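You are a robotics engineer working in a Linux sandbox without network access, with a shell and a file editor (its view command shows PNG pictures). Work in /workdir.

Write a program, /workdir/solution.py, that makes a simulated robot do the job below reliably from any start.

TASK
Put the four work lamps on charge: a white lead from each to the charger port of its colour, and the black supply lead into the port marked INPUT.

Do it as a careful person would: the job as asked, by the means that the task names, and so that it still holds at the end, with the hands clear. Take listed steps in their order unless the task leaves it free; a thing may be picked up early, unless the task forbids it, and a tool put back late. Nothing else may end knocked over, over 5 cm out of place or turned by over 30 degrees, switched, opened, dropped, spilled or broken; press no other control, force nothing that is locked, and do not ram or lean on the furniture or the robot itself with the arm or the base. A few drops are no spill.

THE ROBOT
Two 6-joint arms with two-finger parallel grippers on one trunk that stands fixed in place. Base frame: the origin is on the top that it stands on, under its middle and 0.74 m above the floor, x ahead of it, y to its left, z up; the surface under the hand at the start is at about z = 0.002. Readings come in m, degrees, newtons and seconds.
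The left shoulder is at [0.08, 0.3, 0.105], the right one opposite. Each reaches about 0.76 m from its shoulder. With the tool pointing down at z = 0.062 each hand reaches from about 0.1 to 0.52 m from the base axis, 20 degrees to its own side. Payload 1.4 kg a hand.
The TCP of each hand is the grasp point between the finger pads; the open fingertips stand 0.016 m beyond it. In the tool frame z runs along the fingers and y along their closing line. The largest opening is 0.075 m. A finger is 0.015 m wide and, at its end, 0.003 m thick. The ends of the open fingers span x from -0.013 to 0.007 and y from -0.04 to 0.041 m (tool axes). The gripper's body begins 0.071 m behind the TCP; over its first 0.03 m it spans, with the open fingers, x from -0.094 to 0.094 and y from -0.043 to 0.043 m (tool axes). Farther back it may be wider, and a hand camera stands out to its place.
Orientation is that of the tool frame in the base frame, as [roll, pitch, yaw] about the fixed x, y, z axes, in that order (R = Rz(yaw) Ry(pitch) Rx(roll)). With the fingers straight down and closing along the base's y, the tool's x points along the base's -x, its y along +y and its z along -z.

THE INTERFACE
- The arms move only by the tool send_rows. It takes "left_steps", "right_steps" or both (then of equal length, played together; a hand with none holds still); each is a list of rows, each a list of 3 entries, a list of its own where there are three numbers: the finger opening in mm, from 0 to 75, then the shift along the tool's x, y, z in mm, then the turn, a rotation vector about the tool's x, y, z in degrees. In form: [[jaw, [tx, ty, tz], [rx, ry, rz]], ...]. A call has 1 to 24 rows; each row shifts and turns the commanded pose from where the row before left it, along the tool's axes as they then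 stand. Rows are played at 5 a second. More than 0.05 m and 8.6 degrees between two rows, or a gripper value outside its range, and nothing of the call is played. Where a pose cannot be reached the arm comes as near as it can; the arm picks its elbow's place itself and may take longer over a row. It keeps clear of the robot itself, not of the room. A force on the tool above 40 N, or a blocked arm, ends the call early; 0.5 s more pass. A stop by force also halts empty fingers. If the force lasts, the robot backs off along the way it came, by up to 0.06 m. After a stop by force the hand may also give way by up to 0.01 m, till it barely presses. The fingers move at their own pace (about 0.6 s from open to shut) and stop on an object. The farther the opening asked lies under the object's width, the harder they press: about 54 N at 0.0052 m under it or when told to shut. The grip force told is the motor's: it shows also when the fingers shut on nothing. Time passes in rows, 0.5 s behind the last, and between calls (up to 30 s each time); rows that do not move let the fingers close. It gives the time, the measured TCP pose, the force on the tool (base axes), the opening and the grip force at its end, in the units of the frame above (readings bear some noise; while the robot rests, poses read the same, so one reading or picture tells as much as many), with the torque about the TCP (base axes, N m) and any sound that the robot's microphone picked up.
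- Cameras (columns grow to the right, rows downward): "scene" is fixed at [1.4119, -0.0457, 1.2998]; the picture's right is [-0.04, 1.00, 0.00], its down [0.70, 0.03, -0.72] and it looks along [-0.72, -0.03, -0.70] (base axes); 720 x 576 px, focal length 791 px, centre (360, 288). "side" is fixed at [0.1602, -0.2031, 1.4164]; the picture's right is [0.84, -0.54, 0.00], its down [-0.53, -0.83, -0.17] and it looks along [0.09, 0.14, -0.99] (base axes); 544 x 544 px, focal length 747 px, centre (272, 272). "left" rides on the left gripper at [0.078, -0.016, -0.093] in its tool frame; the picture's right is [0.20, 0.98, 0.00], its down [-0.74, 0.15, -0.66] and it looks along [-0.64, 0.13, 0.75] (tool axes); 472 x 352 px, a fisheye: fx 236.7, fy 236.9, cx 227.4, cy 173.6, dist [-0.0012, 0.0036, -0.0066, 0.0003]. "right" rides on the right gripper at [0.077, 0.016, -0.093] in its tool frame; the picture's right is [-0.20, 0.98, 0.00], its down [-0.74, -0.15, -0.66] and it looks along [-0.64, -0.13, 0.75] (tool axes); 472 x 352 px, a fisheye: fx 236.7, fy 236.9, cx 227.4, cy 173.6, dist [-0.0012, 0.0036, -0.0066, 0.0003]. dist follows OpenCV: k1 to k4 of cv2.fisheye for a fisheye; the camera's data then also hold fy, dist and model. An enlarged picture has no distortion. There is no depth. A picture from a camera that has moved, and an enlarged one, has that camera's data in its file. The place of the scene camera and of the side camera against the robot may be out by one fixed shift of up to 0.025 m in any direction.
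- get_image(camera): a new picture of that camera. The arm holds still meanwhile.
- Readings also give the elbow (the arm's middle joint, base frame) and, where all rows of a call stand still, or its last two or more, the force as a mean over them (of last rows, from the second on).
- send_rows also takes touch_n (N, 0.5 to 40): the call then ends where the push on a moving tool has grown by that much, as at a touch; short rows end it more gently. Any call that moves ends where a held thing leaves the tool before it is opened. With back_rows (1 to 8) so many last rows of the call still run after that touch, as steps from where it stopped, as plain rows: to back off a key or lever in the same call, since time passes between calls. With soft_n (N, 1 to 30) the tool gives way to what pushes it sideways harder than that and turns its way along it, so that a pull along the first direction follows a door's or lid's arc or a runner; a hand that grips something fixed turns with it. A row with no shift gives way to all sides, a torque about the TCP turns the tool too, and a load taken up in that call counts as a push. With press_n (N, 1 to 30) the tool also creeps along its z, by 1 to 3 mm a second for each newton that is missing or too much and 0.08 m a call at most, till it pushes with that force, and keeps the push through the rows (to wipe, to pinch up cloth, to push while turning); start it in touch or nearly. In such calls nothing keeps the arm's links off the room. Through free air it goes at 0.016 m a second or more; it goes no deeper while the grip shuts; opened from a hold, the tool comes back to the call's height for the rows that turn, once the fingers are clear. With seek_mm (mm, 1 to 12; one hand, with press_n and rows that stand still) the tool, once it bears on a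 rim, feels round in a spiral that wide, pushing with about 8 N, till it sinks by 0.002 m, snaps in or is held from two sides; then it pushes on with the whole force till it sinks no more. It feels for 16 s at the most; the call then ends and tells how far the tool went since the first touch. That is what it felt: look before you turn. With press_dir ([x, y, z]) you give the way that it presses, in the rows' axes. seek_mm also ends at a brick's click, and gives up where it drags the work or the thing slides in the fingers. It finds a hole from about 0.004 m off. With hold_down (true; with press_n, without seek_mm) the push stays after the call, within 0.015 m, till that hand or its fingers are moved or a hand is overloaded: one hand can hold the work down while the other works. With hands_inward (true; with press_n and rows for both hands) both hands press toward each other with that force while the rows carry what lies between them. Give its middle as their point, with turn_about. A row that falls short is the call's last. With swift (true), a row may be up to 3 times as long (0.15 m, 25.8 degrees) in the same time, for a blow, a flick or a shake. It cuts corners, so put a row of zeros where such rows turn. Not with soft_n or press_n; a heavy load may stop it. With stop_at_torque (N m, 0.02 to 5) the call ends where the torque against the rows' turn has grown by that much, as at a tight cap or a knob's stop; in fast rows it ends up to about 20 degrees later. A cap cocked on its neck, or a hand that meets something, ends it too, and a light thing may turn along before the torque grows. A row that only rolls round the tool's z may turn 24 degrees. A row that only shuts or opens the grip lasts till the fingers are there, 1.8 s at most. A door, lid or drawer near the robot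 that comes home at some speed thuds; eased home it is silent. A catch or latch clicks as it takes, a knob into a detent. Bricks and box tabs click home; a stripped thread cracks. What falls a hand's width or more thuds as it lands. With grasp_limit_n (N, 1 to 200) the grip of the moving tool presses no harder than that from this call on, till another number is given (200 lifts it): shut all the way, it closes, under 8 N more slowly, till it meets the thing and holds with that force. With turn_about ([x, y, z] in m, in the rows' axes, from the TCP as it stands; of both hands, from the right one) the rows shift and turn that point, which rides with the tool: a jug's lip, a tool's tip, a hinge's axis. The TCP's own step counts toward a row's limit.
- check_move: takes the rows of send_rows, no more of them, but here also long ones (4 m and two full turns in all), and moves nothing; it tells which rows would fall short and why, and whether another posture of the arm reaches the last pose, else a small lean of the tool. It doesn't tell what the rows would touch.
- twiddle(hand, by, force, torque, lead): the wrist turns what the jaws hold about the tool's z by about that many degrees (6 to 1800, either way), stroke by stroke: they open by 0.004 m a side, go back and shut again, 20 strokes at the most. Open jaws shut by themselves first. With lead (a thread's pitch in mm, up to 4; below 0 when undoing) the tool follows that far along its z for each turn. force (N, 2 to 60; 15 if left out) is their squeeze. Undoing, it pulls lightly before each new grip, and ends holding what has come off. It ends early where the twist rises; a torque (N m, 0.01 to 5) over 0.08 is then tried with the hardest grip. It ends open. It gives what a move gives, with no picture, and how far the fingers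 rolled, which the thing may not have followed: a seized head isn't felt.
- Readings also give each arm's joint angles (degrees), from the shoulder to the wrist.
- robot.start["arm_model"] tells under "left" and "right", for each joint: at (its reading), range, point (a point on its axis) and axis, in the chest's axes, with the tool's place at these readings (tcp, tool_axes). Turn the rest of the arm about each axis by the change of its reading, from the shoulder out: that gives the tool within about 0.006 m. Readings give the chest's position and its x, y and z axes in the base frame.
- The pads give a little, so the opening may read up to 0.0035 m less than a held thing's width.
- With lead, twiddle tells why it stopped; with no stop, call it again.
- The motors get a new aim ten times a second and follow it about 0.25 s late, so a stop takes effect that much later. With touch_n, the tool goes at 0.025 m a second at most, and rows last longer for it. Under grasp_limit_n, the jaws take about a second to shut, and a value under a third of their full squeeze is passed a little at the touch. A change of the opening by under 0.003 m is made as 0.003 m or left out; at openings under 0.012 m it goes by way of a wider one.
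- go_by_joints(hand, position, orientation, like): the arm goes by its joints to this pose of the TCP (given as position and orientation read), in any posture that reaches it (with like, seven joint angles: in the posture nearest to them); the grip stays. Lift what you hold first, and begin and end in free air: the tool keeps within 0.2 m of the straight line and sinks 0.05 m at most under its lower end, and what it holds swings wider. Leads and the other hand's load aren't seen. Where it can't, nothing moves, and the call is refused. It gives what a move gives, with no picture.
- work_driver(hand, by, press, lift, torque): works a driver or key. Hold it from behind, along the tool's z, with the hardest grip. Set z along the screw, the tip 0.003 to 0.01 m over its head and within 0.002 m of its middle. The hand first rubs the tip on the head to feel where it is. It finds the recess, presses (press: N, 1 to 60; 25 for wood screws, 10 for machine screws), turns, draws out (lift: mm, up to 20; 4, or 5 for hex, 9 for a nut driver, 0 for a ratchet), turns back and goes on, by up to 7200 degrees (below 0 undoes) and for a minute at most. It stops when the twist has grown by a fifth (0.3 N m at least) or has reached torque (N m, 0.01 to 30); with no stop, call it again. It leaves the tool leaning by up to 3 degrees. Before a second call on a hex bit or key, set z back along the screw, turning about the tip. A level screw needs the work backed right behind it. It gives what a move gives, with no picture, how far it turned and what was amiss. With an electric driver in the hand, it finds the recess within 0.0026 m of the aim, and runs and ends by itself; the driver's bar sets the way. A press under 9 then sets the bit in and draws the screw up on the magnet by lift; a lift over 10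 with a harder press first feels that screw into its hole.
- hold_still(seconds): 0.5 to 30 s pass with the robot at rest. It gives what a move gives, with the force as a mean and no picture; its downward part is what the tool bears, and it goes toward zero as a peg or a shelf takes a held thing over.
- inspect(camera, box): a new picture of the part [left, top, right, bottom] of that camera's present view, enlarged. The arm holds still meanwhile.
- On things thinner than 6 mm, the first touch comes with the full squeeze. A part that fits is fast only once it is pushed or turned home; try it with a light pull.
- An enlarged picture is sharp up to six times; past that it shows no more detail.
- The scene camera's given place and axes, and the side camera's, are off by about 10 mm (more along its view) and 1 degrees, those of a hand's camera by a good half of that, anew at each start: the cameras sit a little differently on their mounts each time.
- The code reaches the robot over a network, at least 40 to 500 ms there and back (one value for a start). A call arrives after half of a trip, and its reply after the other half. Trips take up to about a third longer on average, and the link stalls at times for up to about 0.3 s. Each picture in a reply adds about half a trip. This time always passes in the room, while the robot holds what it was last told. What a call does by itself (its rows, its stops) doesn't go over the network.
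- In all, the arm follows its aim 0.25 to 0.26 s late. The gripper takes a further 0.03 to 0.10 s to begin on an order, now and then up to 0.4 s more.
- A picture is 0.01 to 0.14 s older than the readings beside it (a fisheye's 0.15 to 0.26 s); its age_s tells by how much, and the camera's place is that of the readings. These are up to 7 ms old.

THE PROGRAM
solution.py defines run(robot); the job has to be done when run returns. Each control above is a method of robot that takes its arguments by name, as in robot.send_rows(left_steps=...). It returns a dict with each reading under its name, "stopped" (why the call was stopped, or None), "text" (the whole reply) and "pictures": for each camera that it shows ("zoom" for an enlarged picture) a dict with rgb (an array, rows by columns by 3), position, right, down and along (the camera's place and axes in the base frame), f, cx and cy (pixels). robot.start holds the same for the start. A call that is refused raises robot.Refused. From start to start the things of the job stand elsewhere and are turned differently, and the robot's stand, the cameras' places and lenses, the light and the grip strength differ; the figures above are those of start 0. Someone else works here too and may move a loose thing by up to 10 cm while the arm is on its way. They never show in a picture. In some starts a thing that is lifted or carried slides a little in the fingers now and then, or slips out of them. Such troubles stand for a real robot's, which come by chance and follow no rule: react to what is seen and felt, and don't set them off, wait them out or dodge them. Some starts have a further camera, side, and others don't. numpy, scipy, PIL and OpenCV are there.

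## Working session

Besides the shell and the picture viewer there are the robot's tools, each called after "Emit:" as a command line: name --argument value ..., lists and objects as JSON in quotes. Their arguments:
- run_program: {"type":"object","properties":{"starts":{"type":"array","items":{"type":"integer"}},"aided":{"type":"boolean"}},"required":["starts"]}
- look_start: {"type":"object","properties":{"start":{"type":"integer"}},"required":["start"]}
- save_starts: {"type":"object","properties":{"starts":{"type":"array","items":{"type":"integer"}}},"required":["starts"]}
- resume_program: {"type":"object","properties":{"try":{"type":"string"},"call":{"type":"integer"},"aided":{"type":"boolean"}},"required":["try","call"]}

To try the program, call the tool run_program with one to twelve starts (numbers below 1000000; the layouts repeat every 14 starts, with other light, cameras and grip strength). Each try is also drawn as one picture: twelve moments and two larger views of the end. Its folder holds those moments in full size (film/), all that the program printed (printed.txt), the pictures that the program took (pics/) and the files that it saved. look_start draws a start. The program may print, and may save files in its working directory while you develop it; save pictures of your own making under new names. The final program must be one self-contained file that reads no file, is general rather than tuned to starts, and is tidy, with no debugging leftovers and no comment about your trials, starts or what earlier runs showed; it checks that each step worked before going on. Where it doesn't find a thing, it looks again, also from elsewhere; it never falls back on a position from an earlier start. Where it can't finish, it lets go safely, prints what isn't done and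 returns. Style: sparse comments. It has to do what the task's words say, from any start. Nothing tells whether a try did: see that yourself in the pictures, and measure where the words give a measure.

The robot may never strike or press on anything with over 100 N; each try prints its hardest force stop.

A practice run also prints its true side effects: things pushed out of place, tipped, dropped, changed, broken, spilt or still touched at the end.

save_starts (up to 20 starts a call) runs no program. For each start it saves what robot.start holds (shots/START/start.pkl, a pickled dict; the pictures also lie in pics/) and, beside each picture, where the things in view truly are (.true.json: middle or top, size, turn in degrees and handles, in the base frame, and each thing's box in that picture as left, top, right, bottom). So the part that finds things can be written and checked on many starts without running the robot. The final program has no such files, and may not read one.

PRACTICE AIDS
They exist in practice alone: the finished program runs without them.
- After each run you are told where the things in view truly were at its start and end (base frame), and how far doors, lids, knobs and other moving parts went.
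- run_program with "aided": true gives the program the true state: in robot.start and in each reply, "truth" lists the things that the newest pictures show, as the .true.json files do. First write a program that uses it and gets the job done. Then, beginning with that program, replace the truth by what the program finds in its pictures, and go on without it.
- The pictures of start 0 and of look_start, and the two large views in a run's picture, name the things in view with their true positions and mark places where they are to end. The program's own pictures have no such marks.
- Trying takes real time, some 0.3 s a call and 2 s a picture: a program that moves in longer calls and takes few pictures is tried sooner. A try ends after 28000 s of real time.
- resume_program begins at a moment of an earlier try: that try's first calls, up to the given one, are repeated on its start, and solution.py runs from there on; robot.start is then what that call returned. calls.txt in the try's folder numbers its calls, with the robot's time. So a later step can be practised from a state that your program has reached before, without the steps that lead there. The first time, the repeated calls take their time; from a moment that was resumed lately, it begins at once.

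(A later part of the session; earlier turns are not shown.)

```bash
cd /workdir && cat src/p9.py
```

```text
# ---------------------------------------------------------------- the job

TWISTS = [(-0.33, 0, 0), (0, 0, 0), (0.33, 0, 0), (0, 0, 0)]
ROCKS = [(0, 0, 0.04), (0, 0, -0.04), (0, 0.04, 0), (0, -0.04, 0), (0.04, 0, 0), (-0.04, 0, 0), (0, 0, 0)]
HOME_DEPTH, SEATED_DEPTH = 8.7, 7.6


class Job(Table):
    def __init__(self, robot):
        super().__init__(robot)
        self.refused, self.held, self.grasp = robot.Refused, None, None
        self.trouble, self.doubtful = None, []

    # ---- lamps: each has to stand against a rail, within a lead's length of its port

    def slot(self, lamp):
        """Where a lamp belongs: the lamps on a rail stand in the order of their ports."""
        side = self.side_of(lamp.pose)
        sign, (front, inner) = 1 if side == "left" else -1, self.rails[side]
        row = [other for other in self.lamps.values() if self.side_of(other.pose) == side]
        row.sort(key=lambda other: sign * self.charger.colours.index(other.colour))
        return np.array([front + 0.035, inner + sign * (0.042 + 0.1 * row.index(lamp))])

    def in_row(self, lamp):
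        dx, dy = lamp.pose[:2, 3] - self.slot(lamp)
        outward = dy if self.side_of(lamp.pose) == "left" else -dy
        return -0.015 < dx < 0.05 and -0.04 < outward < 0.03 and abs(heading(lamp.pose)) < 0.6

    def still_backed(self, lamp):
        return (lamp.backed is not None and dist(lamp.pose[:2, 3], lamp.backed[:2, 3]) < 0.014
                and abs(heading(lamp.pose) - heading(lamp.backed)) < 0.12)

    def settle(self, lamp):
        for _ in range(5):
            arm = self.visit(lamp)
            if self.still_backed(lamp) or (self.socket(lamp).plug and self.in_row(lamp)):
                return
            if self.in_row(lamp):
                self.square(arm, lamp)
            elif not self.clear(self.slot(lamp)):
                self.carry(arm, lamp)
        raise Stuck(f"the {lamp.colour} lamp would not stand against its rail")

    def square(self, arm, lamp):
        """Pushes a lamp back against its rail with the two open fingers."""
        x, y = apply(lamp.pose, (35 * MM, 0, 0))[:2]
        stop = self.slot(lamp)[0] + 0.035
        start = x + 0.022 + 0.032 * abs(np.sin(heading(lamp.pose)))

        def at(x, z=0.033):
            return down_at(x, y, z) @ frame(rotv(EY * 0.14))

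        arm.jaw = 56
        arm.travel(at(start))
        arm.move(at(stop - 0.014), step=0.006, free=False)
        log("pushed", arm.pose[:3, 3] / MM, arm.force)  #D
        arm.move(at(stop + 0.025), at(stop + 0.03, SAFE_Z), step=0.02, free=False)
        lamp.pose = shift(stop - 0.035, y, TOP_Z)
        self.visit(lamp)
        if abs(lamp.pose[0, 3] + 0.035 - stop) < 0.012 and abs(heading(lamp.pose)) < 0.15:
            lamp.backed = lamp.pose

    def clear(self, slot):
        """Takes plugs out of a lamp's place; tells whether there were any."""
        inside = [plug for plug in self.loose() if (np.abs(plug.place - slot - (0.01, 0)) < (0.065, 0.056)).all()]
        for plug in sorted(inside, key=lambda plug: -abs(plug.place[1] - self.charger.pose[1, 3])):
            self.shove(plug, plug.place + (0.11, 0))
        return bool(inside)

    def carry(self, arm, lamp):
        goal = self.slot(lamp) + (0.012, 0)
        for other in self.lamps.values():
            dx, dy = goal - other.pose[:2, 3]
            if other is not lamp and abs(dx) < 0.08 and abs(dy) < 0.1:
                if abs(dy) < 0.07:
                    raise Stuck(f"the {other.colour} lamp is in the way")
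                goal[1] += np.sign(dy) * (0.1 - abs(dy))
        arm.jaw = 75
        arm.travel(shift(z=0.04) @ self.lamp_grip(arm, lamp.pose))
        for attempt in range(4):
            self.sight(arm, lamp, trim=True)
            miss = offset(self.lamp_grip(arm, lamp.pose), arm.pose)
            log("over lamp", S6(miss))  #D
            if attempt and abs(miss[4]) < 1.2 * MM:
                break
            arm.move(shift(z=0.023) @ self.lamp_grip(arm, lamp.pose), step=0.01)
        arm.move(self.lamp_grip(arm, lamp.pose), step=0.006, free=False)
        self.sight(arm, lamp)
        hold = inv(arm.pose) @ lamp.pose
        log("astride", S6(offset(self.lamp_grip(arm, lamp.pose), arm.pose)), hold[:3, 3] / MM, arm.force)  #D
        if hold[2, 3] > 6 * MM:
            raise Stuck("the fingers did not get round the lamp")
        arm.grip(0)
        if not 0.062 < arm.gap < 0.074:
            raise Stuck("the lamp is not in the fingers")
        self.held, self.grasp, lamp.backed = lamp, hold, None
        target = shift(*goal, TOP_Z) @ inv(hold)
        arm.move(shift(z=0.068) @ arm.pose, shift(z=0.068) @ target, step=0.02, free=False)
        lamp.pose = arm.pose @ hold
        self.sight(arm, lamp)
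        log("carried", P3(lamp.pose), S6(offset(hold, inv(arm.pose) @ lamp.pose)), arm.force, arm.gap)  #D
        target = shift(*goal, TOP_Z) @ inv(lamp.pose) @ arm.pose
        arm.move(shift(z=0.04) @ target, step=0.01)
        arm.move(shift(z=0.008) @ target, shift(z=-0.003) @ target, step=0.008, free=False)
        lamp.pose = shift(*goal, TOP_Z)
        arm.grip(75)
        self.held = None
        arm.move(shift(z=0.04) @ arm.pose, step=0.01, free=False)

    # ---- taking plugs

    @staticmethod
    def plug_grip(plug, height=0.0):
        lying = level(plug.pose, plug.pose[2, 3] + height)
        return lying @ inv(usual_hold(plug.kind))

    def any_grip(self, arm, plug, height=0.0):
        """A grip that the arm reaches: upright if it can, else leaning or from the other side."""
        grip = self.plug_grip(plug, height)
        for pose in (grip, grip @ frame(yawed(np.pi), (6 * MM, 0, 0))):
            pose = arm.leant(pose)
            if pose is not None:
                return pose
        raise Stuck("a plug lies out of reach")

    def pick(self, arm, plug):
        """Lifts a plug off the table."""
        self.refind(arm, plug)
        width = SHAPES[plug.kind].width
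        arm.jaw = width / MM + 11
        arm.travel(self.any_grip(arm, plug, 0.02))
        for attempt in range(4):
            view = arm.look(patch(plug.pose, (-40, 18), (-17, 17)))
            for solid in self.solids():
                view.hide(solid)
            pose, share = max((fit_plug(view, plug.pose @ shift(y=dy * MM), plug.kind, 2.0) for dy in (0, -4, 4)),
                              key=lambda fit: fit[1])
            log("hover", S6(offset(np.eye(4), inv(arm.pose) @ pose @ HELD)), pose[2, 3] / MM, share)  #D
            if share < 0.5:
                if attempt:
                    raise Stuck("a plug cannot be made out")
                break
            plug.pose = pose
            if abs(offset(self.any_grip(arm, plug), arm.pose)[4]) < 2.5 * MM:
                break
            arm.move(self.any_grip(arm, plug, 0.016), step=0.01)
        arm.move(self.any_grip(arm, plug, 0.006), self.any_grip(arm, plug, -0.005), step=0.008, free=False)
        arm.grip(0)
        log("gap", arm.gap / MM, arm.force)  #D
        if arm.gap < 0.0055:
            raise Stuck("the fingers missed a plug")
        self.held, self.grasp = plug, inv(self.any_grip(arm, plug)) @ level(plug.pose, plug.pose[2, 3])
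        arm.move(shift(z=0.012) @ arm.pose, self.any_grip(arm, plug, 0.055), step=0.012, free=False)

    def hold_of(self, arm, guess):
        """Measures how the plug sits in the fingers; None unless it sits well enough to be pushed in."""
        kind = self.held.kind
        if arm.gap < 0.004:
            raise Stuck("a plug slipped out")
        view = arm.look(patch(arm.pose @ guess, (-20, 18), (-14, 14)))
        hold, share = fit_held(view, arm.mount, kind, guess, 0.003)
        off = offset(usual_hold(kind), hold)
        log("hold", kind, S6(off), share, arm.gap / MM)  #D
        good = (share > 0.6 and abs(arm.gap + 1.5 * MM - SHAPES[kind].width) < 1.5 * MM
                and abs(off[3]) < 6 * MM and -2.8 * MM < off[5] < 5 * MM and abs(off[1]) < 0.14)
        return hold if good else None

    def lay(self, arm, taker, near, lane=(0, 0)):
        """Puts the held plug on a bare spot near a place, off a lane of y, where the taker can pick it up well."""
        plug = self.held
        low, high = self.rails["right"][1] - 0.2, self.rails["left"][1] + 0.2
        places = np.stack(np.meshgrid(np.arange(0.29, 0.385, 0.01), np.arange(low, high, 0.01)), -1).reshape(-1, 2)
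        places = places[(places[:, 1] <= lane[0]) | (places[:, 1] >= lane[1])]
        for user in {arm, taker}:
            places = places[dist(places, user.points[0, :2]) < 0.415]
        near = places[np.argmin(dist(places, near))]
        places = places[dist(places, near) < 0.06]
        arm.travel(down_at(near[0] + 0.035, near[1], 0.1))
        view = arm.look(patch(shift(*near), (-90, 70), (-90, 90)))
        cost = 3 * clutter(view, places) + 2 * dist(places, near)
        place = places[np.argmin(cost)]
        log("lay", near / MM, place / MM, cost.min())  #D
        middle = shift(*place, TABLE_Z + SHAPES[plug.kind].height / 2)
        for turn in sorted(np.linspace(-np.pi, np.pi, 21), key=abs):
            plug.pose = middle @ frame(yawed(np.pi + turn)) @ shift(GRIP_BACK)
            pose = plug.pose @ inv(self.grasp)
            if arm.reaches(pose, 0.004):
                break
        arm.travel(shift(z=0.015) @ pose)
        arm.move(pose, step=0.008, free=False)
        arm.grip(SHAPES[plug.kind].width / MM + 11)
        self.held = None
        arm.rise()

    def nearest_arm(self, plug):
        return min(self.arms.values(), key=lambda arm: dist(arm.points[0, :2], plug.place))

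    def shove(self, plug, near, lane=(0, 0)):
        """Moves a plug out of the way."""
        arm = self.use(self.nearest_arm(plug).side)
        self.pick(arm, plug)
        self.lay(arm, arm, near, lane)

    def fetch(self, arm, plug):
        """Gets a plug well into this arm's fingers, by way of the other arm or a second grip if need be."""
        for _ in range(4):
            taker = self.use((arm if arm.reaches(self.plug_grip(plug)) else self.nearest_arm(plug)).side)
            self.pick(taker, plug)
            upright = np.abs(offset(usual_hold(plug.kind), self.grasp)[:3]).max() < 0.1
            hold = self.hold_of(arm, self.grasp) if taker is arm and upright else None
            if hold is not None:
                return hold
            self.lay(taker, arm, plug.place)
        raise Stuck("a plug could not be gripped well")

    # ---- plugging in

    def tip(self, arm, port, hold):
        """Looks at the port; gives the held tip's depth in it and its miss sideways and upward, in mm."""
        self.sight(arm, port.holder, port.y or 0)
        off = offset(port.pose, arm.pose @ hold @ shift(SHAPES[port.kind].reach))
        log("tip", S6(off), "F", arm.force, "site", port.holder.pose[:3, 3] / MM, np.degrees(logr(port.holder.pose[:3, :3])), lv=2)  #D
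        return off[3:] / MM

    def line_up(self, arm, port, hold, bias):
        """Brings the tip just in front of the hole; gives the hold as it is there."""
        for depth in (-14, -6):
            self.tip(arm, port, hold)
            arm.move(port.plug_at(depth, *bias) @ inv(hold), step=0.006)
            if depth == -14:
                hold = self.hold_of(arm, hold)
                if hold is None:
                    raise Stuck("a plug shifted in the fingers")
        for _ in range(5):
            tip = self.tip(arm, port, hold)
            if tip[0] > -3.5 and dist(tip[1:], bias) < 0.75:
                break
            arm.move(port.plug_at(-2, *bias) @ inv(hold), step=0.006)
        log("lined up", tip)  #D
        return hold

    def insert(self, arm, port, hold):
        arm.travel(down_at(port.pose[0, 3] + 0.05, port.pose[1, 3], SAFE_Z))
        self.sight(arm, port.holder, port.y or 0, trim=True)
        if port.y is None and not self.still_backed(port.holder):
            raise Stuck("the lamp has been moved")
        arm.move(shift(z=0.02) @ port.plug_at(-26) @ inv(hold), port.plug_at(-24) @ inv(hold))
        for bias in ((0, 0), (0, 0.8), (0, -0.8)):
            hold = self.line_up(arm, port, hold, bias)
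            arm.move(port.plug_at(7, *bias) @ inv(hold), step=0.004, free=False)
            if self.press(arm, port, hold):
                return self.let_go(arm, port)
            arm.move(port.plug_at(-22) @ inv(hold), step=0.008, free=False)
        raise Stuck("a plug did not find its hole")

    def press(self, arm, port, hold):
        """Pushes ever harder, twisting or rocking a tight plug, until it is home; tells whether it went in at all."""
        wiggles = itertools.cycle(ROCKS if port.kind == "flat" else TWISTS)
        force, tight, settled, snapped = 5.0, False, 0, False
        tip = self.tip(arm, port, hold)
        for _ in range(30):
            turn = np.array(next(wiggles) if tight and not settled else (0, 0, 0), float)
            pivot = port.plug_at(tip[0] + 1, *(tip[1:] if tip[0] > 1.2 else (0, 0))) @ shift(7 * MM)
            plug = pivot @ frame(rotv(turn)) @ shift(-7 * MM)
            for push in (force, force - 2, force - 4, None):
                if push:
                    command = arm.leaning(plug @ inv(hold), push * port.pose[:3, 0], plug[:3, 3])
                    if push < 9 or arm.allows([command]):
                        break
            if push != force and not turn.any():
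                tight, force = True, push or force - 5
            if not push:
                continue
            now = arm.solve(arm.command, arm.q)[0]
            steps = int(np.abs(command - now).max() / 0.1) + 1
            arm.drive([now + (command - now) * min(1, k / steps) for k in range(1, steps + 3)])
            snapped |= "snap" in arm.heard
            before, tip = tip[0], self.tip(arm, port, hold)
            log("push", push, turn, tip, arm.force)  #D
            if force >= 11 and tip[0] < 1.2:
                break
            if snapped or tip[0] > HOME_DEPTH:
                settled += 1
                if not turn.any() and (snapped and tip[0] > HOME_DEPTH or settled > 2):
                    break
            if tip[0] - before < (0.5 if tight else 1.6):
                force = min(force + 3, 32)
                tight |= force > (23 if port.kind == "flat" else 14)
        arm.relax()
        arm.adrift = True
        return snapped or tip[0] > 2

    def let_go(self, arm, port):
        port.plug, self.held = self.held, None
        port.plug.pose = port.plug_at(HOME_DEPTH)
        arm.grip(SHAPES[port.kind].width / MM + 8)
        arm.move(shift(z=0.025) @ arm.pose, step=0.008, free=False)

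    def depth_in(self, arm, port):
        """How deep a plug sits in the port, in mm, or None if there is none."""
        arm.jaw = 70
        yaw = np.clip(wrap(heading(port.pose) - np.pi), -1.0, 1.0)
        for back, aside in ((0.045, 0), (0.06, 0.015), (0.035, -0.015)):
            arm.travel(down_at(*apply(port.pose, (-back, aside, 0))[:2], SAFE_Z, yaw))
            self.sight(arm, port.holder, port.y or 0, trim=True)
            view = arm.look(patch(port.pose, (-48, 12), (-22, 22)))
            depth, share = fit_seated(view, port.pose, port.kind)
            log("seated", port.name, depth, share)  #D
            if share > 0.5 and (depth > SEATED_DEPTH or aside):
                return depth
        return None

    def check(self, port):
        """Looks whether a plug is home, and pushes it again if it is not; tells whether it was."""
        arm = self.visit(port.holder) if port.y is None else self.use(self.arm_for(port).side)
        depth = self.depth_in(arm, port)
        if depth is None:
            port.plug.pose, port.plug = level(port.plug_at(-40), TABLE_Z + 5 * MM), None
        elif depth < SEATED_DEPTH:
            hold = usual_hold(port.kind)
            arm.jaw = SHAPES[port.kind].width / MM + 10
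            for height in (25, 20, 0):
                self.sight(arm, port.holder, port.y or 0)
                arm.move(port.plug_at(depth, 0, height) @ inv(hold), step=0.006, free=height > 0)
            arm.grip(0)
            self.held, self.grasp, port.plug = port.plug, hold, None
            hold = self.hold_of(arm, hold)
            if hold is not None:
                self.press(arm, port, hold)
            self.let_go(arm, port)
        return depth is not None and depth >= SEATED_DEPTH

    def plug_for(self, port):
        """The lamps get the leads in the order in which both lie along the table."""
        plugs = [plug for plug in self.loose() if plug.kind == port.kind]
        if port.lamp:
            plugs = [plug for plug in plugs if plug is self.socket(port.lamp).plug.mate]
        elif port.kind == "round":
            taken = [p for p in self.ports if p.lamp and p.plug]
            plugs = ([p.plug.mate for p in taken if p.lamp is port.holder]
                     or [plug for plug in plugs if plug.mate and all(p.plug is not plug.mate for p in taken)])
            plugs.sort(key=lambda plug: plug.place[1])
            empty = [p for p in self.ports if p.kind == "round" and not p.plug]
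            if len(plugs) == len(empty):
                return plugs[sorted(empty, key=lambda p: p.pose[1, 3]).index(port)]
        return min(plugs, key=lambda plug: dist(plug.place, port.pose[:2, 3]), default=None)

    def lane(self, port):
        """The range of y over which the cord will lie once the port is filled."""
        ends = [port.pose[1, 3], (self.socket(port.lamp) if port.lamp else port).pose[1, 3]]
        return min(ends) - 0.034, max(ends) + 0.034

    def in_the_way(self, port):
        """Plugs that would end under this port's cord, where the fingers would catch it with them."""
        low, high = self.lane(port)
        own = self.plug_for(port)
        return [plug for plug in self.loose() if plug is not own and low < plug.place[1] < high]

    def arm_for(self, port, plug=None):
        tool = level(port.pose, port.pose[2, 3]) @ inv(usual_hold(port.kind))
        able = [arm for arm in self.arms.values() if arm.reaches(shift(0.02) @ tool, 0.025)]
        if not able:
            raise Stuck("the port is out of reach")
        return min(able, key=lambda arm: dist(arm.points[0], tool[:3, 3])
                   + (plug is not None and not arm.reaches(self.plug_grip(plug))))

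    def serve(self, port):
        log("SERVE", port.name)  #D
        if port.kind != "black":
            self.settle(port.lamp or port.holder)
        plug = self.plug_for(port)
        if plug is None:
            self.stale = True
            raise Stuck("its plug was not found")
        for other in self.in_the_way(port) if port.failures < 3 else []:
            low, high = self.lane(port)
            toward = other.mate.place[1] if other.mate not in (plug, None) else self.charger.pose[1, 3]
            y = high + 0.025 if toward > (low + high) / 2 else low - 0.025
            self.shove(other, (0.3, y), (low - 0.012, high + 0.012))
        arm = self.arm_for(port, plug)
        self.insert(arm, port, self.fetch(arm, plug))
        self.confirm(port)

    def confirm(self, port):
        for _ in range(4):
            if self.check(port):
                return
            if not port.plug:
                break
        raise Stuck("a plug is not home")

    # ---- the whole

    def put_down(self):
        arm, held = self.busy, self.held
        arm.relax()
        if isinstance(held, Plug):
            held.pose = level(arm.pose @ self.grasp, TABLE_Z + 5 * MM)
            if arm.gap > 0.004:
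                if arm.pose[0, 3] < self.charger.pose[0, 3] + 0.06 and 0.025 < arm.pose[2, 3] < 0.06:
                    arm.move(shift(0.022) @ arm.pose, step=0.008, free=False)
                self.lay(arm, arm, arm.pose[:2, 3] + (0.03, 0))
        elif held:
            held.pose = level(arm.pose @ self.grasp, TOP_Z)
            if arm.gap > 0.05:
                arm.move(shift(z=-0.003) @ held.pose @ inv(self.grasp), step=0.008, free=False)
        self.withdraw()

    def withdraw(self):
        self.held = None
        self.busy.grip(min(75, self.busy.gap / MM + 10))
        self.busy.rise()

    def attempt(self, step, *args):
        """Tells whether a step came through; if not, the hand is left empty and in free air."""
        for tries, task in enumerate((lambda: step(*args), self.put_down, self.put_down, self.withdraw)):
            try:
                task()
                return tries == 0
            except (Stuck, self.refused) as trouble:
                log("TROUBLE", step.__name__, trouble, "/".join(f.name for f in traceback.extract_tb(trouble.__traceback__)[2:]))  #D
                self.trouble = trouble
        return False

    def survey(self):
        for side in self.arms:
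            self.use(side).calibrate()
        self.find_the_charger()
        self.find_the_lamps()
        self.ports = [Port("INPUT", "black", self.charger, 0)]
        middle = self.charger.pose[1, 3]
        for lamp in sorted(self.lamps.values(), key=lambda l: (l.pose[1, 3] > middle, abs(self.slot(l)[1] - middle))):
            y = LABELS[self.charger.colours.index(lamp.colour)]
            self.ports += [Port(f"{lamp.colour} lamp", "round", lamp),
                           Port(f"{lamp.colour} port", "flat", self.charger, y, lamp)]

    def fill(self):
        """Serves the ports, first those whose cords will cover no loose plug."""
        while True:
            ready = [port for port in self.ports if not port.plug and port.failures < 6
                     and (port.lamp is None or self.socket(port.lamp).plug)]
            if not ready:
                return
            self.attempt(self.loose)
            port = min(ready, key=lambda port: (port.failures > 2, bool(self.in_the_way(port))))
            port.failures += not self.attempt(self.serve, port)

    def work(self):
        self.survey()
        middle = self.charger.pose[1, 3]
        for lamp in sorted(self.lamps.values(), key=lambda l: (not self.in_row(l), -abs(self.slot(l)[1] - middle))):
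            self.attempt(self.settle, lamp)
        for _ in range(3):
            self.fill()
            filled = sorted((port for port in self.ports if port.plug), key=lambda port: -port.pose[1, 3])
            self.doubtful = [port for port in filled if not self.attempt(self.confirm, port)]
            if not self.doubtful:
                break


def run(robot):
    robot = Tape(robot)  #D
    job = Job(robot)
    job.attempt(job.work)
    job.attempt(job.busy.travel, job.busy.park)
    undone = [port.name for port in job.ports if not port.plug or port in job.doubtful]
    log("END", undone)  #D
    if undone or not job.ports:
        print(f"Not plugged in: {', '.join(undone) or 'anything'} (last trouble: {job.trouble})")
```

```bash
cd /workdir && cat src/p8.py src/p5.py
```

```text
# ---------------------------------------------------------------- knowing the table

class Lamp:
    def __init__(self, colour, pose):
        self.colour, self.pose, self.backed = colour, pose, None


class Port:
    """A socket on a lamp, or on the charger at y mm from its middle."""

    def __init__(self, name, kind, holder, y=None, lamp=None):
        self.name, self.kind, self.holder, self.y, self.lamp = name, kind, holder, y, lamp
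        self.plug, self.failures = None, 0

    @property
    def pose(self):
        return self.holder.pose @ (LAMP_PORT if self.y is None else shift(y=self.y * MM) @ CHARGER_PORT)

    def plug_at(self, depth, y=0.0, z=0.0):
        """The pose of a plug whose tip is so many mm inside."""
        return self.pose @ shift(depth * MM - SHAPES[self.kind].reach, y * MM, z * MM)


class Charger:
    def __init__(self, pose, colours):
        self.pose, self.colours = pose, colours


class Table:
    """What is known of the things on the table, and the looking that keeps it true."""

    def __init__(self, robot):
        self.arms = {side: Arm(robot, side) for side in ("right", "left")}
        self.busy = None
        self.charger, self.lamps, self.rails, self.ports = None, {}, {}, []
        self.plugs, self.stale = [], True

    def use(self, side):
        """Gives an arm, with the other one out of its way."""
        if self.busy and self.busy.side != side:
            self.busy.travel(self.busy.park)
        self.busy = self.arms[side]
        return self.busy

    def side_of(self, pose):
        return "left" if pose[1, 3] > self.charger.pose[1, 3] else "right"

    def overview(self, side, x, y, z=0.15, yaw=0.0):
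        """A wide picture from above, and the ranges of x and y that it covers."""
        arm = self.use(side)
        arm.jaw = 75
        arm.travel(down_at(x, y, z, yaw))
        ground = frame(yawed(yaw), (x, y + 0.02 * np.sign(arm.park[1, 3]), 0))
        view = arm.look(patch(ground, (-85, 140), (-125, 125), 10))
        corners = patch(ground, (-100, 180), (-170, 170))
        return arm, view, tuple(zip(corners.min(0)[:2], corners.max(0)[:2]))

    def find_the_charger(self):
        for side, x, y in (("right", 0.26, -0.15), ("right", 0.24, -0.07), ("right", 0.28, -0.23),
                           ("right", 0.21, -0.15), ("left", 0.26, 0.05), ("left", 0.26, 0.2), ("right", 0.26, -0.35)):
            arm, view, area = self.overview(side, x, y, 0.14)
            pose, colours = find_charger(view, label_rows(view, *area, 4))
            if colours:
                self.charger = Charger(arm.trim(view, pose), colours)
                log("charger", P3(self.charger.pose), colours)  #D
                return
        raise Stuck("the charger was not found")

    def find_the_lamps(self):
        """Looks along the row, then behind and in front of it, until all lamps and both rails are known."""
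        middle = self.charger.pose[1, 3]
        row = [(side, x, middle + sign * y, 0.15, 0.0) for x, spacing in ((0.22, (0.15, 0.29)), (0.25, (0.22, 0.35)))
               for side, sign in (("right", -1), ("left", 1)) for y in spacing]
        behind = [(side, x, sign * y, 0.15, -1.1 * sign) for x, y in ((0.12, 0.07), (0.15, 0.12))
                  for side, sign in (("left", 1), ("right", -1))]
        front = [("left" if y > 0 else "right", 0.31, y, 0.15, 0.0) for y in middle + np.arange(0.35, -0.36, -0.14)]
        for stand in row[:4] + behind[:1] + row[4:] + behind[1:] + front:
            arm, view, area = self.overview(*stand)
            found = find_lamps(view, *area)
            if found:
                before = view.pose
                arm.trim(view, min((pose for _, pose in found), key=lambda M: dist(M[:3, 3], before[:3, 3])))
            for colour, pose in found:
                lamp = self.lamps.setdefault(colour, Lamp(colour, None))
                if lamp.pose is None:
                    lamp.pose = level(view.pose @ inv(before) @ pose, TOP_Z)
                    log("lamp", colour, P3(lamp.pose))  #D
            if arm.side not in self.rails and stand in row:
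                self.note_rail(arm.side, view)
            known = [lamp.colour for lamp in self.lamps.values() if lamp.pose is not None]
            if set(known) >= set(self.charger.colours) and len(self.rails) == 2:
                return
        raise Stuck("not all lamps and rails were found")

    def note_rail(self, side, view):
        x, y = self.charger.pose[:2, 3]
        sign = 1 if side == "left" else -1
        rail = find_rail(view, (x - 0.12, x), sorted((y + sign * 0.09, y + sign * 0.45)))
        if rail:
            front, inner = rail[0], rail[1 if sign > 0 else 2]
            if view.sees(apply(inv(view.pose), (front - 0.008, inner - sign * 0.012, RAIL_Z))):
                self.rails[side] = (front, inner)
                log("rail", side, np.array(rail) / MM)  #D

    def sight(self, arm, holder, y=0, trim=False):
        """Measures a lamp, or the charger round its port at y, from where the arm stands."""
        for wide in (0, 25):
            if holder is self.charger:
                span = max(-84, y - 84) - wide, min(84, y + 84) + wide
                view = arm.look(patch(holder.pose, (-14 - wide, 14 + wide), span))
                x, middle = holder.pose[:2, 3]
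                rows = label_rows(view, (x - 0.05, x + 0.05), (middle - 0.12, middle + 0.12), 2)
                pose = find_charger(view, itertools.chain([holder.pose], rows), holder.colours)[0]
            else:
                view = arm.look(patch(holder.pose, (-36 - wide, 36 + wide), (-46 - wide, 46 + wide)))
                pose = fit_lamp(view, holder.pose)
                if pose is None:
                    pose = dict(find_lamps(view, *around(holder.pose[:3, 3], 0.1))).get(holder.colour)
            if pose is not None:
                holder.pose = arm.trim(view, pose) if trim else pose
                return
        raise Stuck("it is not to be seen where it stood")

    def visit(self, lamp):
        """Looks at a lamp from close by, and searches for it if it is gone; gives the arm that is there."""
        for _ in range(2):
            arm = self.use(self.side_of(lamp.pose))
            x, y = lamp.pose[:2, 3]
            arm.jaw = 75
            if x > self.rails[arm.side][0]:
                arm.travel(down_at(x + 0.045, y, 0.1))
            else:
                arm.travel(shift(z=0.055) @ self.lamp_grip(arm, lamp.pose))
            try:
                self.sight(arm, lamp, trim=True)
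                log("visit", lamp.colour, P3(lamp.pose))  #D
                return arm
            except Stuck:
                last, lamp.pose = lamp.pose, None
                try:
                    self.find_the_lamps()
                finally:
                    lamp.pose = last if lamp.pose is None else lamp.pose
        raise Stuck(f"the {lamp.colour} lamp cannot be made out")

    @staticmethod
    def lamp_grip(arm, pose):
        """The fingers lie on its front and back, with their tips above the height of a rail."""
        return down_at(*pose[:2, 3], RAIL_Z + 4 * MM + TIP_Z, heading(pose) - np.sign(arm.park[1, 3]) * np.pi / 2)

    def solids(self):
        solids = [block(self.charger.pose, (-70, 13), (-85, 85), (-52, 0))]
        return solids + [block(lamp.pose, (-35, 35), (-42, 42), (-52, 0)) for lamp in self.lamps.values()]

    def plugs_in(self, view, x, y, kinds=tuple(SHAPES)):
        """The loose plugs in a picture, without what only looks like one on a lamp, the charger or a port."""
        found, covers = find_plugs(view, x, y, kinds), list(view.covers)
        for solid in self.solids() + [block(port.pose, (-34, 0), (-15, 15), (-4, 4)) for port in self.ports if port.plug]:
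            view.hide(solid)
        found = [plug for plug in found if view.sees(apply(inv(view.pose) @ plug.pose, (-20 * MM, 0, 0)))]
        view.covers = covers
        return found

    def loose(self):
        if self.stale:
            self.stale = False
            self.scan()
        return [plug for plug in self.plugs if all(port.plug is not plug for port in self.ports)]

    def scan(self):
        """Finds all loose plugs, and by their cords which of them belong together."""
        wanted = {kind: sum(port.kind == kind and not port.plug for port in self.ports) for kind in SHAPES}
        low, high = self.rails["right"][1] - 0.18, self.rails["left"][1] + 0.17
        sightings, gaps, same = [], {}, {}
        for x, z, ys in ((0.3, 0.15, np.linspace(low, high, 7)), (0.22, 0.15, np.linspace(high, low, 6)),
                         (0.36, 0.12, np.linspace(low - 0.05, high + 0.05, 8))):
            for y in ys:
                _, view, area = self.overview("left" if y > 0 else "right", x, y, z)
                found = self.plugs_in(view, *area)
                log("scan", int(y / MM), *("%s %s %.2f" % (p.kind, P3(p.pose), p.merit) for p in found), lv=2)  #D
                sightings += [(plug, view) for plug in found]
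                if {"round", "flat"} <= {plug.kind for plug in found}:
                    gaps.update(cord_gaps(view, [plug for plug in found if plug.kind != "black"]))
                same = merged(sightings)
                best = [plug for kind in SHAPES for plug in
                        [p for p in dict.fromkeys(same.values()) if p.kind == kind][:wanted[kind]]]
                sure = len(best) == sum(wanted.values()) and all(plug.merit > LIKELY + 0.06 for plug in best)
                if sure and x != 0.3:
                    break
            if sure:
                break
        known = self.recognise(best)
        self.pair([(known.get(same[a]), known.get(same[b]), gap) for (a, b), gap in gaps.items()])
        for p in self.loose(): log("plug", p.kind, P3(p.pose), p.merit, P3(p.mate.pose) if p.mate else "")  #D

    def recognise(self, found):
        """Tells which known plug each found one is, taking it that as few as possible have moved."""
        known = {plug: plug for plug in found}
        for kind in SHAPES:
            old, new = ([plug for plug in plugs if plug.kind == kind] for plugs in (self.loose(), found))
            for a, b in matches(old, new, lambda a, b: np.sqrt(max(dist(a.place, b.place), 0.015))):
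                a.pose, a.merit, known[b] = b.pose, b.merit, a
        self.plugs += [plug for plug in found if known[plug] is plug]
        return known

    def pair(self, gaps):
        loose = self.loose()
        free = [plug for plug in loose if plug.mate is None or plug.mate in loose]

        def cost(a, b):
            gap = min([gap for c, d, gap in gaps if (c, d) == (a, b)] + [110])
            return gap + 500 * dist(a.place, b.place) + 20 * dist(a.pose[:2, 0], b.pose[:2, 0]) - 60 * (a.mate is b)

        pairs = matches(*([plug for plug in free if plug.kind == kind] for kind in ("round", "flat")), cost)
        log("pair", [round(cost(a, b)) for a, b in pairs])  #D
        for plug in free:
            plug.mate = None
        for a, b in pairs:
            a.mate, b.mate = b, a

    def socket(self, lamp):
        return next(port for port in self.ports if port.holder is lamp)

    def refind(self, arm, plug):
        """Looks at a plug from above; if it is no longer near where it lay, all plugs are searched anew."""
        others = [other for other in self.loose() if other.kind == plug.kind and other is not plug]
        yaw = np.clip(wrap(heading(plug.pose) - np.pi), -0.6, 0.6)
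        arm.jaw = 75
        for dx, dy, radius in ((0.02, 0, 60), (0.05, 0, 60), (0.03, 0.025, 90)):
            arm.travel(down_at(*plug.place, SAFE_Z, yaw) @ shift(-dx, dy))
            view = arm.look(patch(shift(*plug.place), (-radius, radius), (-radius, radius), 7))
            kinds = ["black"] if plug.kind == "black" else ["flat", "round"]
            for seen in self.plugs_in(view, *around(plug.place, (radius + 15) * MM), kinds):
                limit = min([(radius - 20) * MM] + [dist(seen.place, other.place) for other in others])
                if seen.kind == plug.kind and dist(seen.place, plug.place) < limit:
                    log("refind", plug.kind, P3(plug.pose), "->", P3(seen.pose), seen.merit)  #D
                    plug.pose = seen.pose
                    return
        self.stale = True
        raise Stuck("a plug is not where it lay")


def matches(these, those, cost):
    table = np.reshape([cost(a, b) for a in these for b in those], (len(these), len(those)))
    return [(these[i], those[j]) for i, j in zip(*optimize.linear_sum_assignment(table))]


def merged(sightings):
    """Maps each sighting of a plug to the best sighting of the same plug, best first."""
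    same, best = {}, []
    for plug, view in sorted(sightings, key=lambda s: -s[0].merit - 0.12 * (s[0].kind == "flat")):
        twins = [other for other, seen_in in best if seen_in is not view
                 and dist(other.place, plug.place) < (0.042 if other.kind == plug.kind else 0.018)]
        same[plug] = twins[0] if twins else plug
        if not twins:
            best.append((plug, view))
    return same


# ---------------------------------------------------------------- lamps and charger
# Their frames lie on top, x toward the side with the ports.

LABELS = (-64, -32, 32, 64)
HUES = {"red": 0, "yellow": 48, "green": 130, "blue": 222}
LAMP_PORT = frame(yawed(np.pi), (35 * MM, 0, -26.1 * MM))
CHARGER_PORT = frame(yawed(np.pi), (13.4 * MM, 0, -26 * MM))


def rectangle(x, y, length, width, n, cut=2.5):
    a, b = length / 2, width / 2
    ends = [((a, cut - b), (a, b - cut)), ((a - cut, b), (cut - a, b)),
            ((-a, b - cut), (-a, cut - b)), ((cut - a, -b), (a - cut, -b))]
    return np.vstack([line((x + q[0], y + q[1], 0), (x + p[0], y + p[1], 0), n) for p, q in ends])


def dot(x, y, r):
    a = np.arange(8) * np.pi / 4
    return np.c_[(x + r * np.cos(a)) * MM, (y + r * np.sin(a)) * MM, 0 * a, np.sin(a), -np.cos(a), 0 * a]


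PANEL = rectangle(0, 0, 50.3, 70.3, 24)
LEDS = np.vstack([dot((i - 1.5) * 11.333, (j - 2.5) * 10.625, 1.6) for i in range(4) for j in range(6)])
LABEL_EDGES = [rectangle(0, y, 19.8, 28, 16).reshape(2, 2, 16, 6)[:, k].reshape(-1, 6) for y in LABELS for k in (0, 1)]


def leaves_white(gradient):
    return -gradient.min(-1)


def enters_white(gradient):
    return gradient.max(-1)


def leaves_yellow(gradient):
    return gradient[..., 2] - gradient[..., :2].mean(-1)


def colour_at(view, M, points):
    """The name of the colour that a view shows at these points (mm) of a frame, or None."""
    P = apply(inv(view.pose) @ M, np.array(points) * MM)
    P = P[view.sees(P)]
    if len(P) < len(points) / 3:
        return None
    hsv = cv2.cvtColor(view.sample(view.project(P)[None]) / 255, cv2.COLOR_RGB2HSV)[0]
    votes = {name: hsv[np.abs(wrap(np.radians(hsv[:, 0] - hue))) < (0.42 if hue < 60 else 0.75), 1]
             for name, hue in HUES.items()}
    name = max(votes, key=lambda n: votes[n].sum())
    return name if (votes[name] > 0.25).sum() > 0.4 * len(P) else None


def upright(view, guess):
    """A loose prior that keeps a fitted top about level and at its height."""
    return lambda M: offset(guess, view.pose @ M) / [0.06, 0.06, 1, 0.1, 0.1, 0.008]


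def reach_px(view, M, length):
    ends = view.project(apply(M, np.array([[0, 0, 0], [0, length, 0]])))
    return float(np.clip(np.round(dist(*ends)), 3, 25))


def fit_lamp(view, guess):
    M = inv(view.pose) @ guess
    wide, prior = reach_px(view, M, 6 * MM), upright(view, guess)
    panel = [(view, PANEL, leaves_white)]
    M, error = fit_edges(M, lambda M: panel, (wide, wide, wide // 2 + 1, 3), prior)
    if len(error) < 55 or (error < 1.3).mean() < 0.7:
        return None
    if wide >= 9:
        M, error = fit_edges(M, lambda M: panel + [(view, LEDS, leaves_yellow)], (3, 2, 2), prior)
    M = view.pose @ M
    return M if (error < 1).mean() > 0.5 and abs(M[2, 3] - guess[2, 3]) < 0.02 and M[2, 2] > 0.985 else None


def find_lamps(view, x, y):
    """Lamps whose light panel shows in this part of the table, as (colour, pose)."""
    top = Map(view, x, y, TOP_Z, 1.5 * MM)

    def score(box):
        inner, share = box(0, 0, 0, 46, 66)
        value, sides = np.where(share > 0.55, 3.0, 0), 0
        for dx, dy, length, width in ((29, 0, 5, 60), (-29, 0, 5, 60), (0, 39, 40, 5), (0, -39, 40, 5)):
            rim, seen = box(0, dx, dy, length, width)
            value, sides = np.minimum(value, np.where(seen > 0.25, inner - rim, 3)), sides + (seen > 0.25)
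        return np.where(sides >= 3, value + 0.2 * sides - 1.2, 0).astype(np.float32)

    found = []
    rim = rectangle(0, 0, 60, 79, 8, 6)[:, :3] / MM
    for _, guess in top.sweep([np.log(top.rgb.min(2) + 25)], np.radians(np.arange(-48, 49, 4)), score, 0.04)[:6]:
        M = fit_lamp(view, guess)
        colour = None if M is None else colour_at(view, M, rim)
        if colour:
            found.append((colour, M))
    return found


def label_colours(view, M):
    spots = [(x, dy) for x in (-7, 0, 7) for dy in (-10, 0, 10) if x or dy]
    return [colour_at(view, M, [(x, y + dy, 0) for x, dy in spots]) for y in LABELS]


def label_rows(view, x, y, least):
    """Guesses for the charger's pose at which so many labels show."""
    top = Map(view, x, y, TOP_Z, 1.5 * MM)

    def score(box):
        value, count = 0, 0
        for y in LABELS:
            label, share = box(0, 0, y, 16, 24)
            beside = y + np.sign(y) * (18 if abs(y) > 40 else -18)
            ground = np.maximum(box(0, -14, y, 6, 24)[0], box(0, 0, beside, 16, 5)[0])
            value = value + (share > 0.5) * (np.minimum(label - ground, 0.6) - 0.12)
            count = count + (share > 0.5)
        return np.where(count >= least, value, 0).astype(np.float32)

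    yield from (guess for _, guess in top.sweep([top.vivid], np.radians(np.arange(-16, 17, 2)), score, 0.02)[:4])


def find_charger(view, guesses, colours=None):
    """The charger's pose by its row of labels, and their colours. Once these are known, two labels are enough."""
    best = 0.6, None, None
    for guess in guesses:
        M = inv(view.pose) @ guess
        wide = reach_px(view, M, 3.5 * MM)
        M, error = fit_edges(M, lambda M: [(view, edges, enters_white) for edges in LABEL_EDGES],
                             (wide, wide, wide // 2 + 1, 3, 2), upright(view, guess), 1.0)
        seen = label_colours(view, view.pose @ M)
        if colours:
            right = any(seen) and all(a == b for a, b in zip(seen, colours) if a)
        else:
            right = len(set(seen) - {None}) == 4
        share = (error < 1).sum() / max(len(error), 135)
        if right and share > best[0]:
            best = share, view.pose @ M, seen
        if best[0] > 0.85:
            break
    return best[1:]
```

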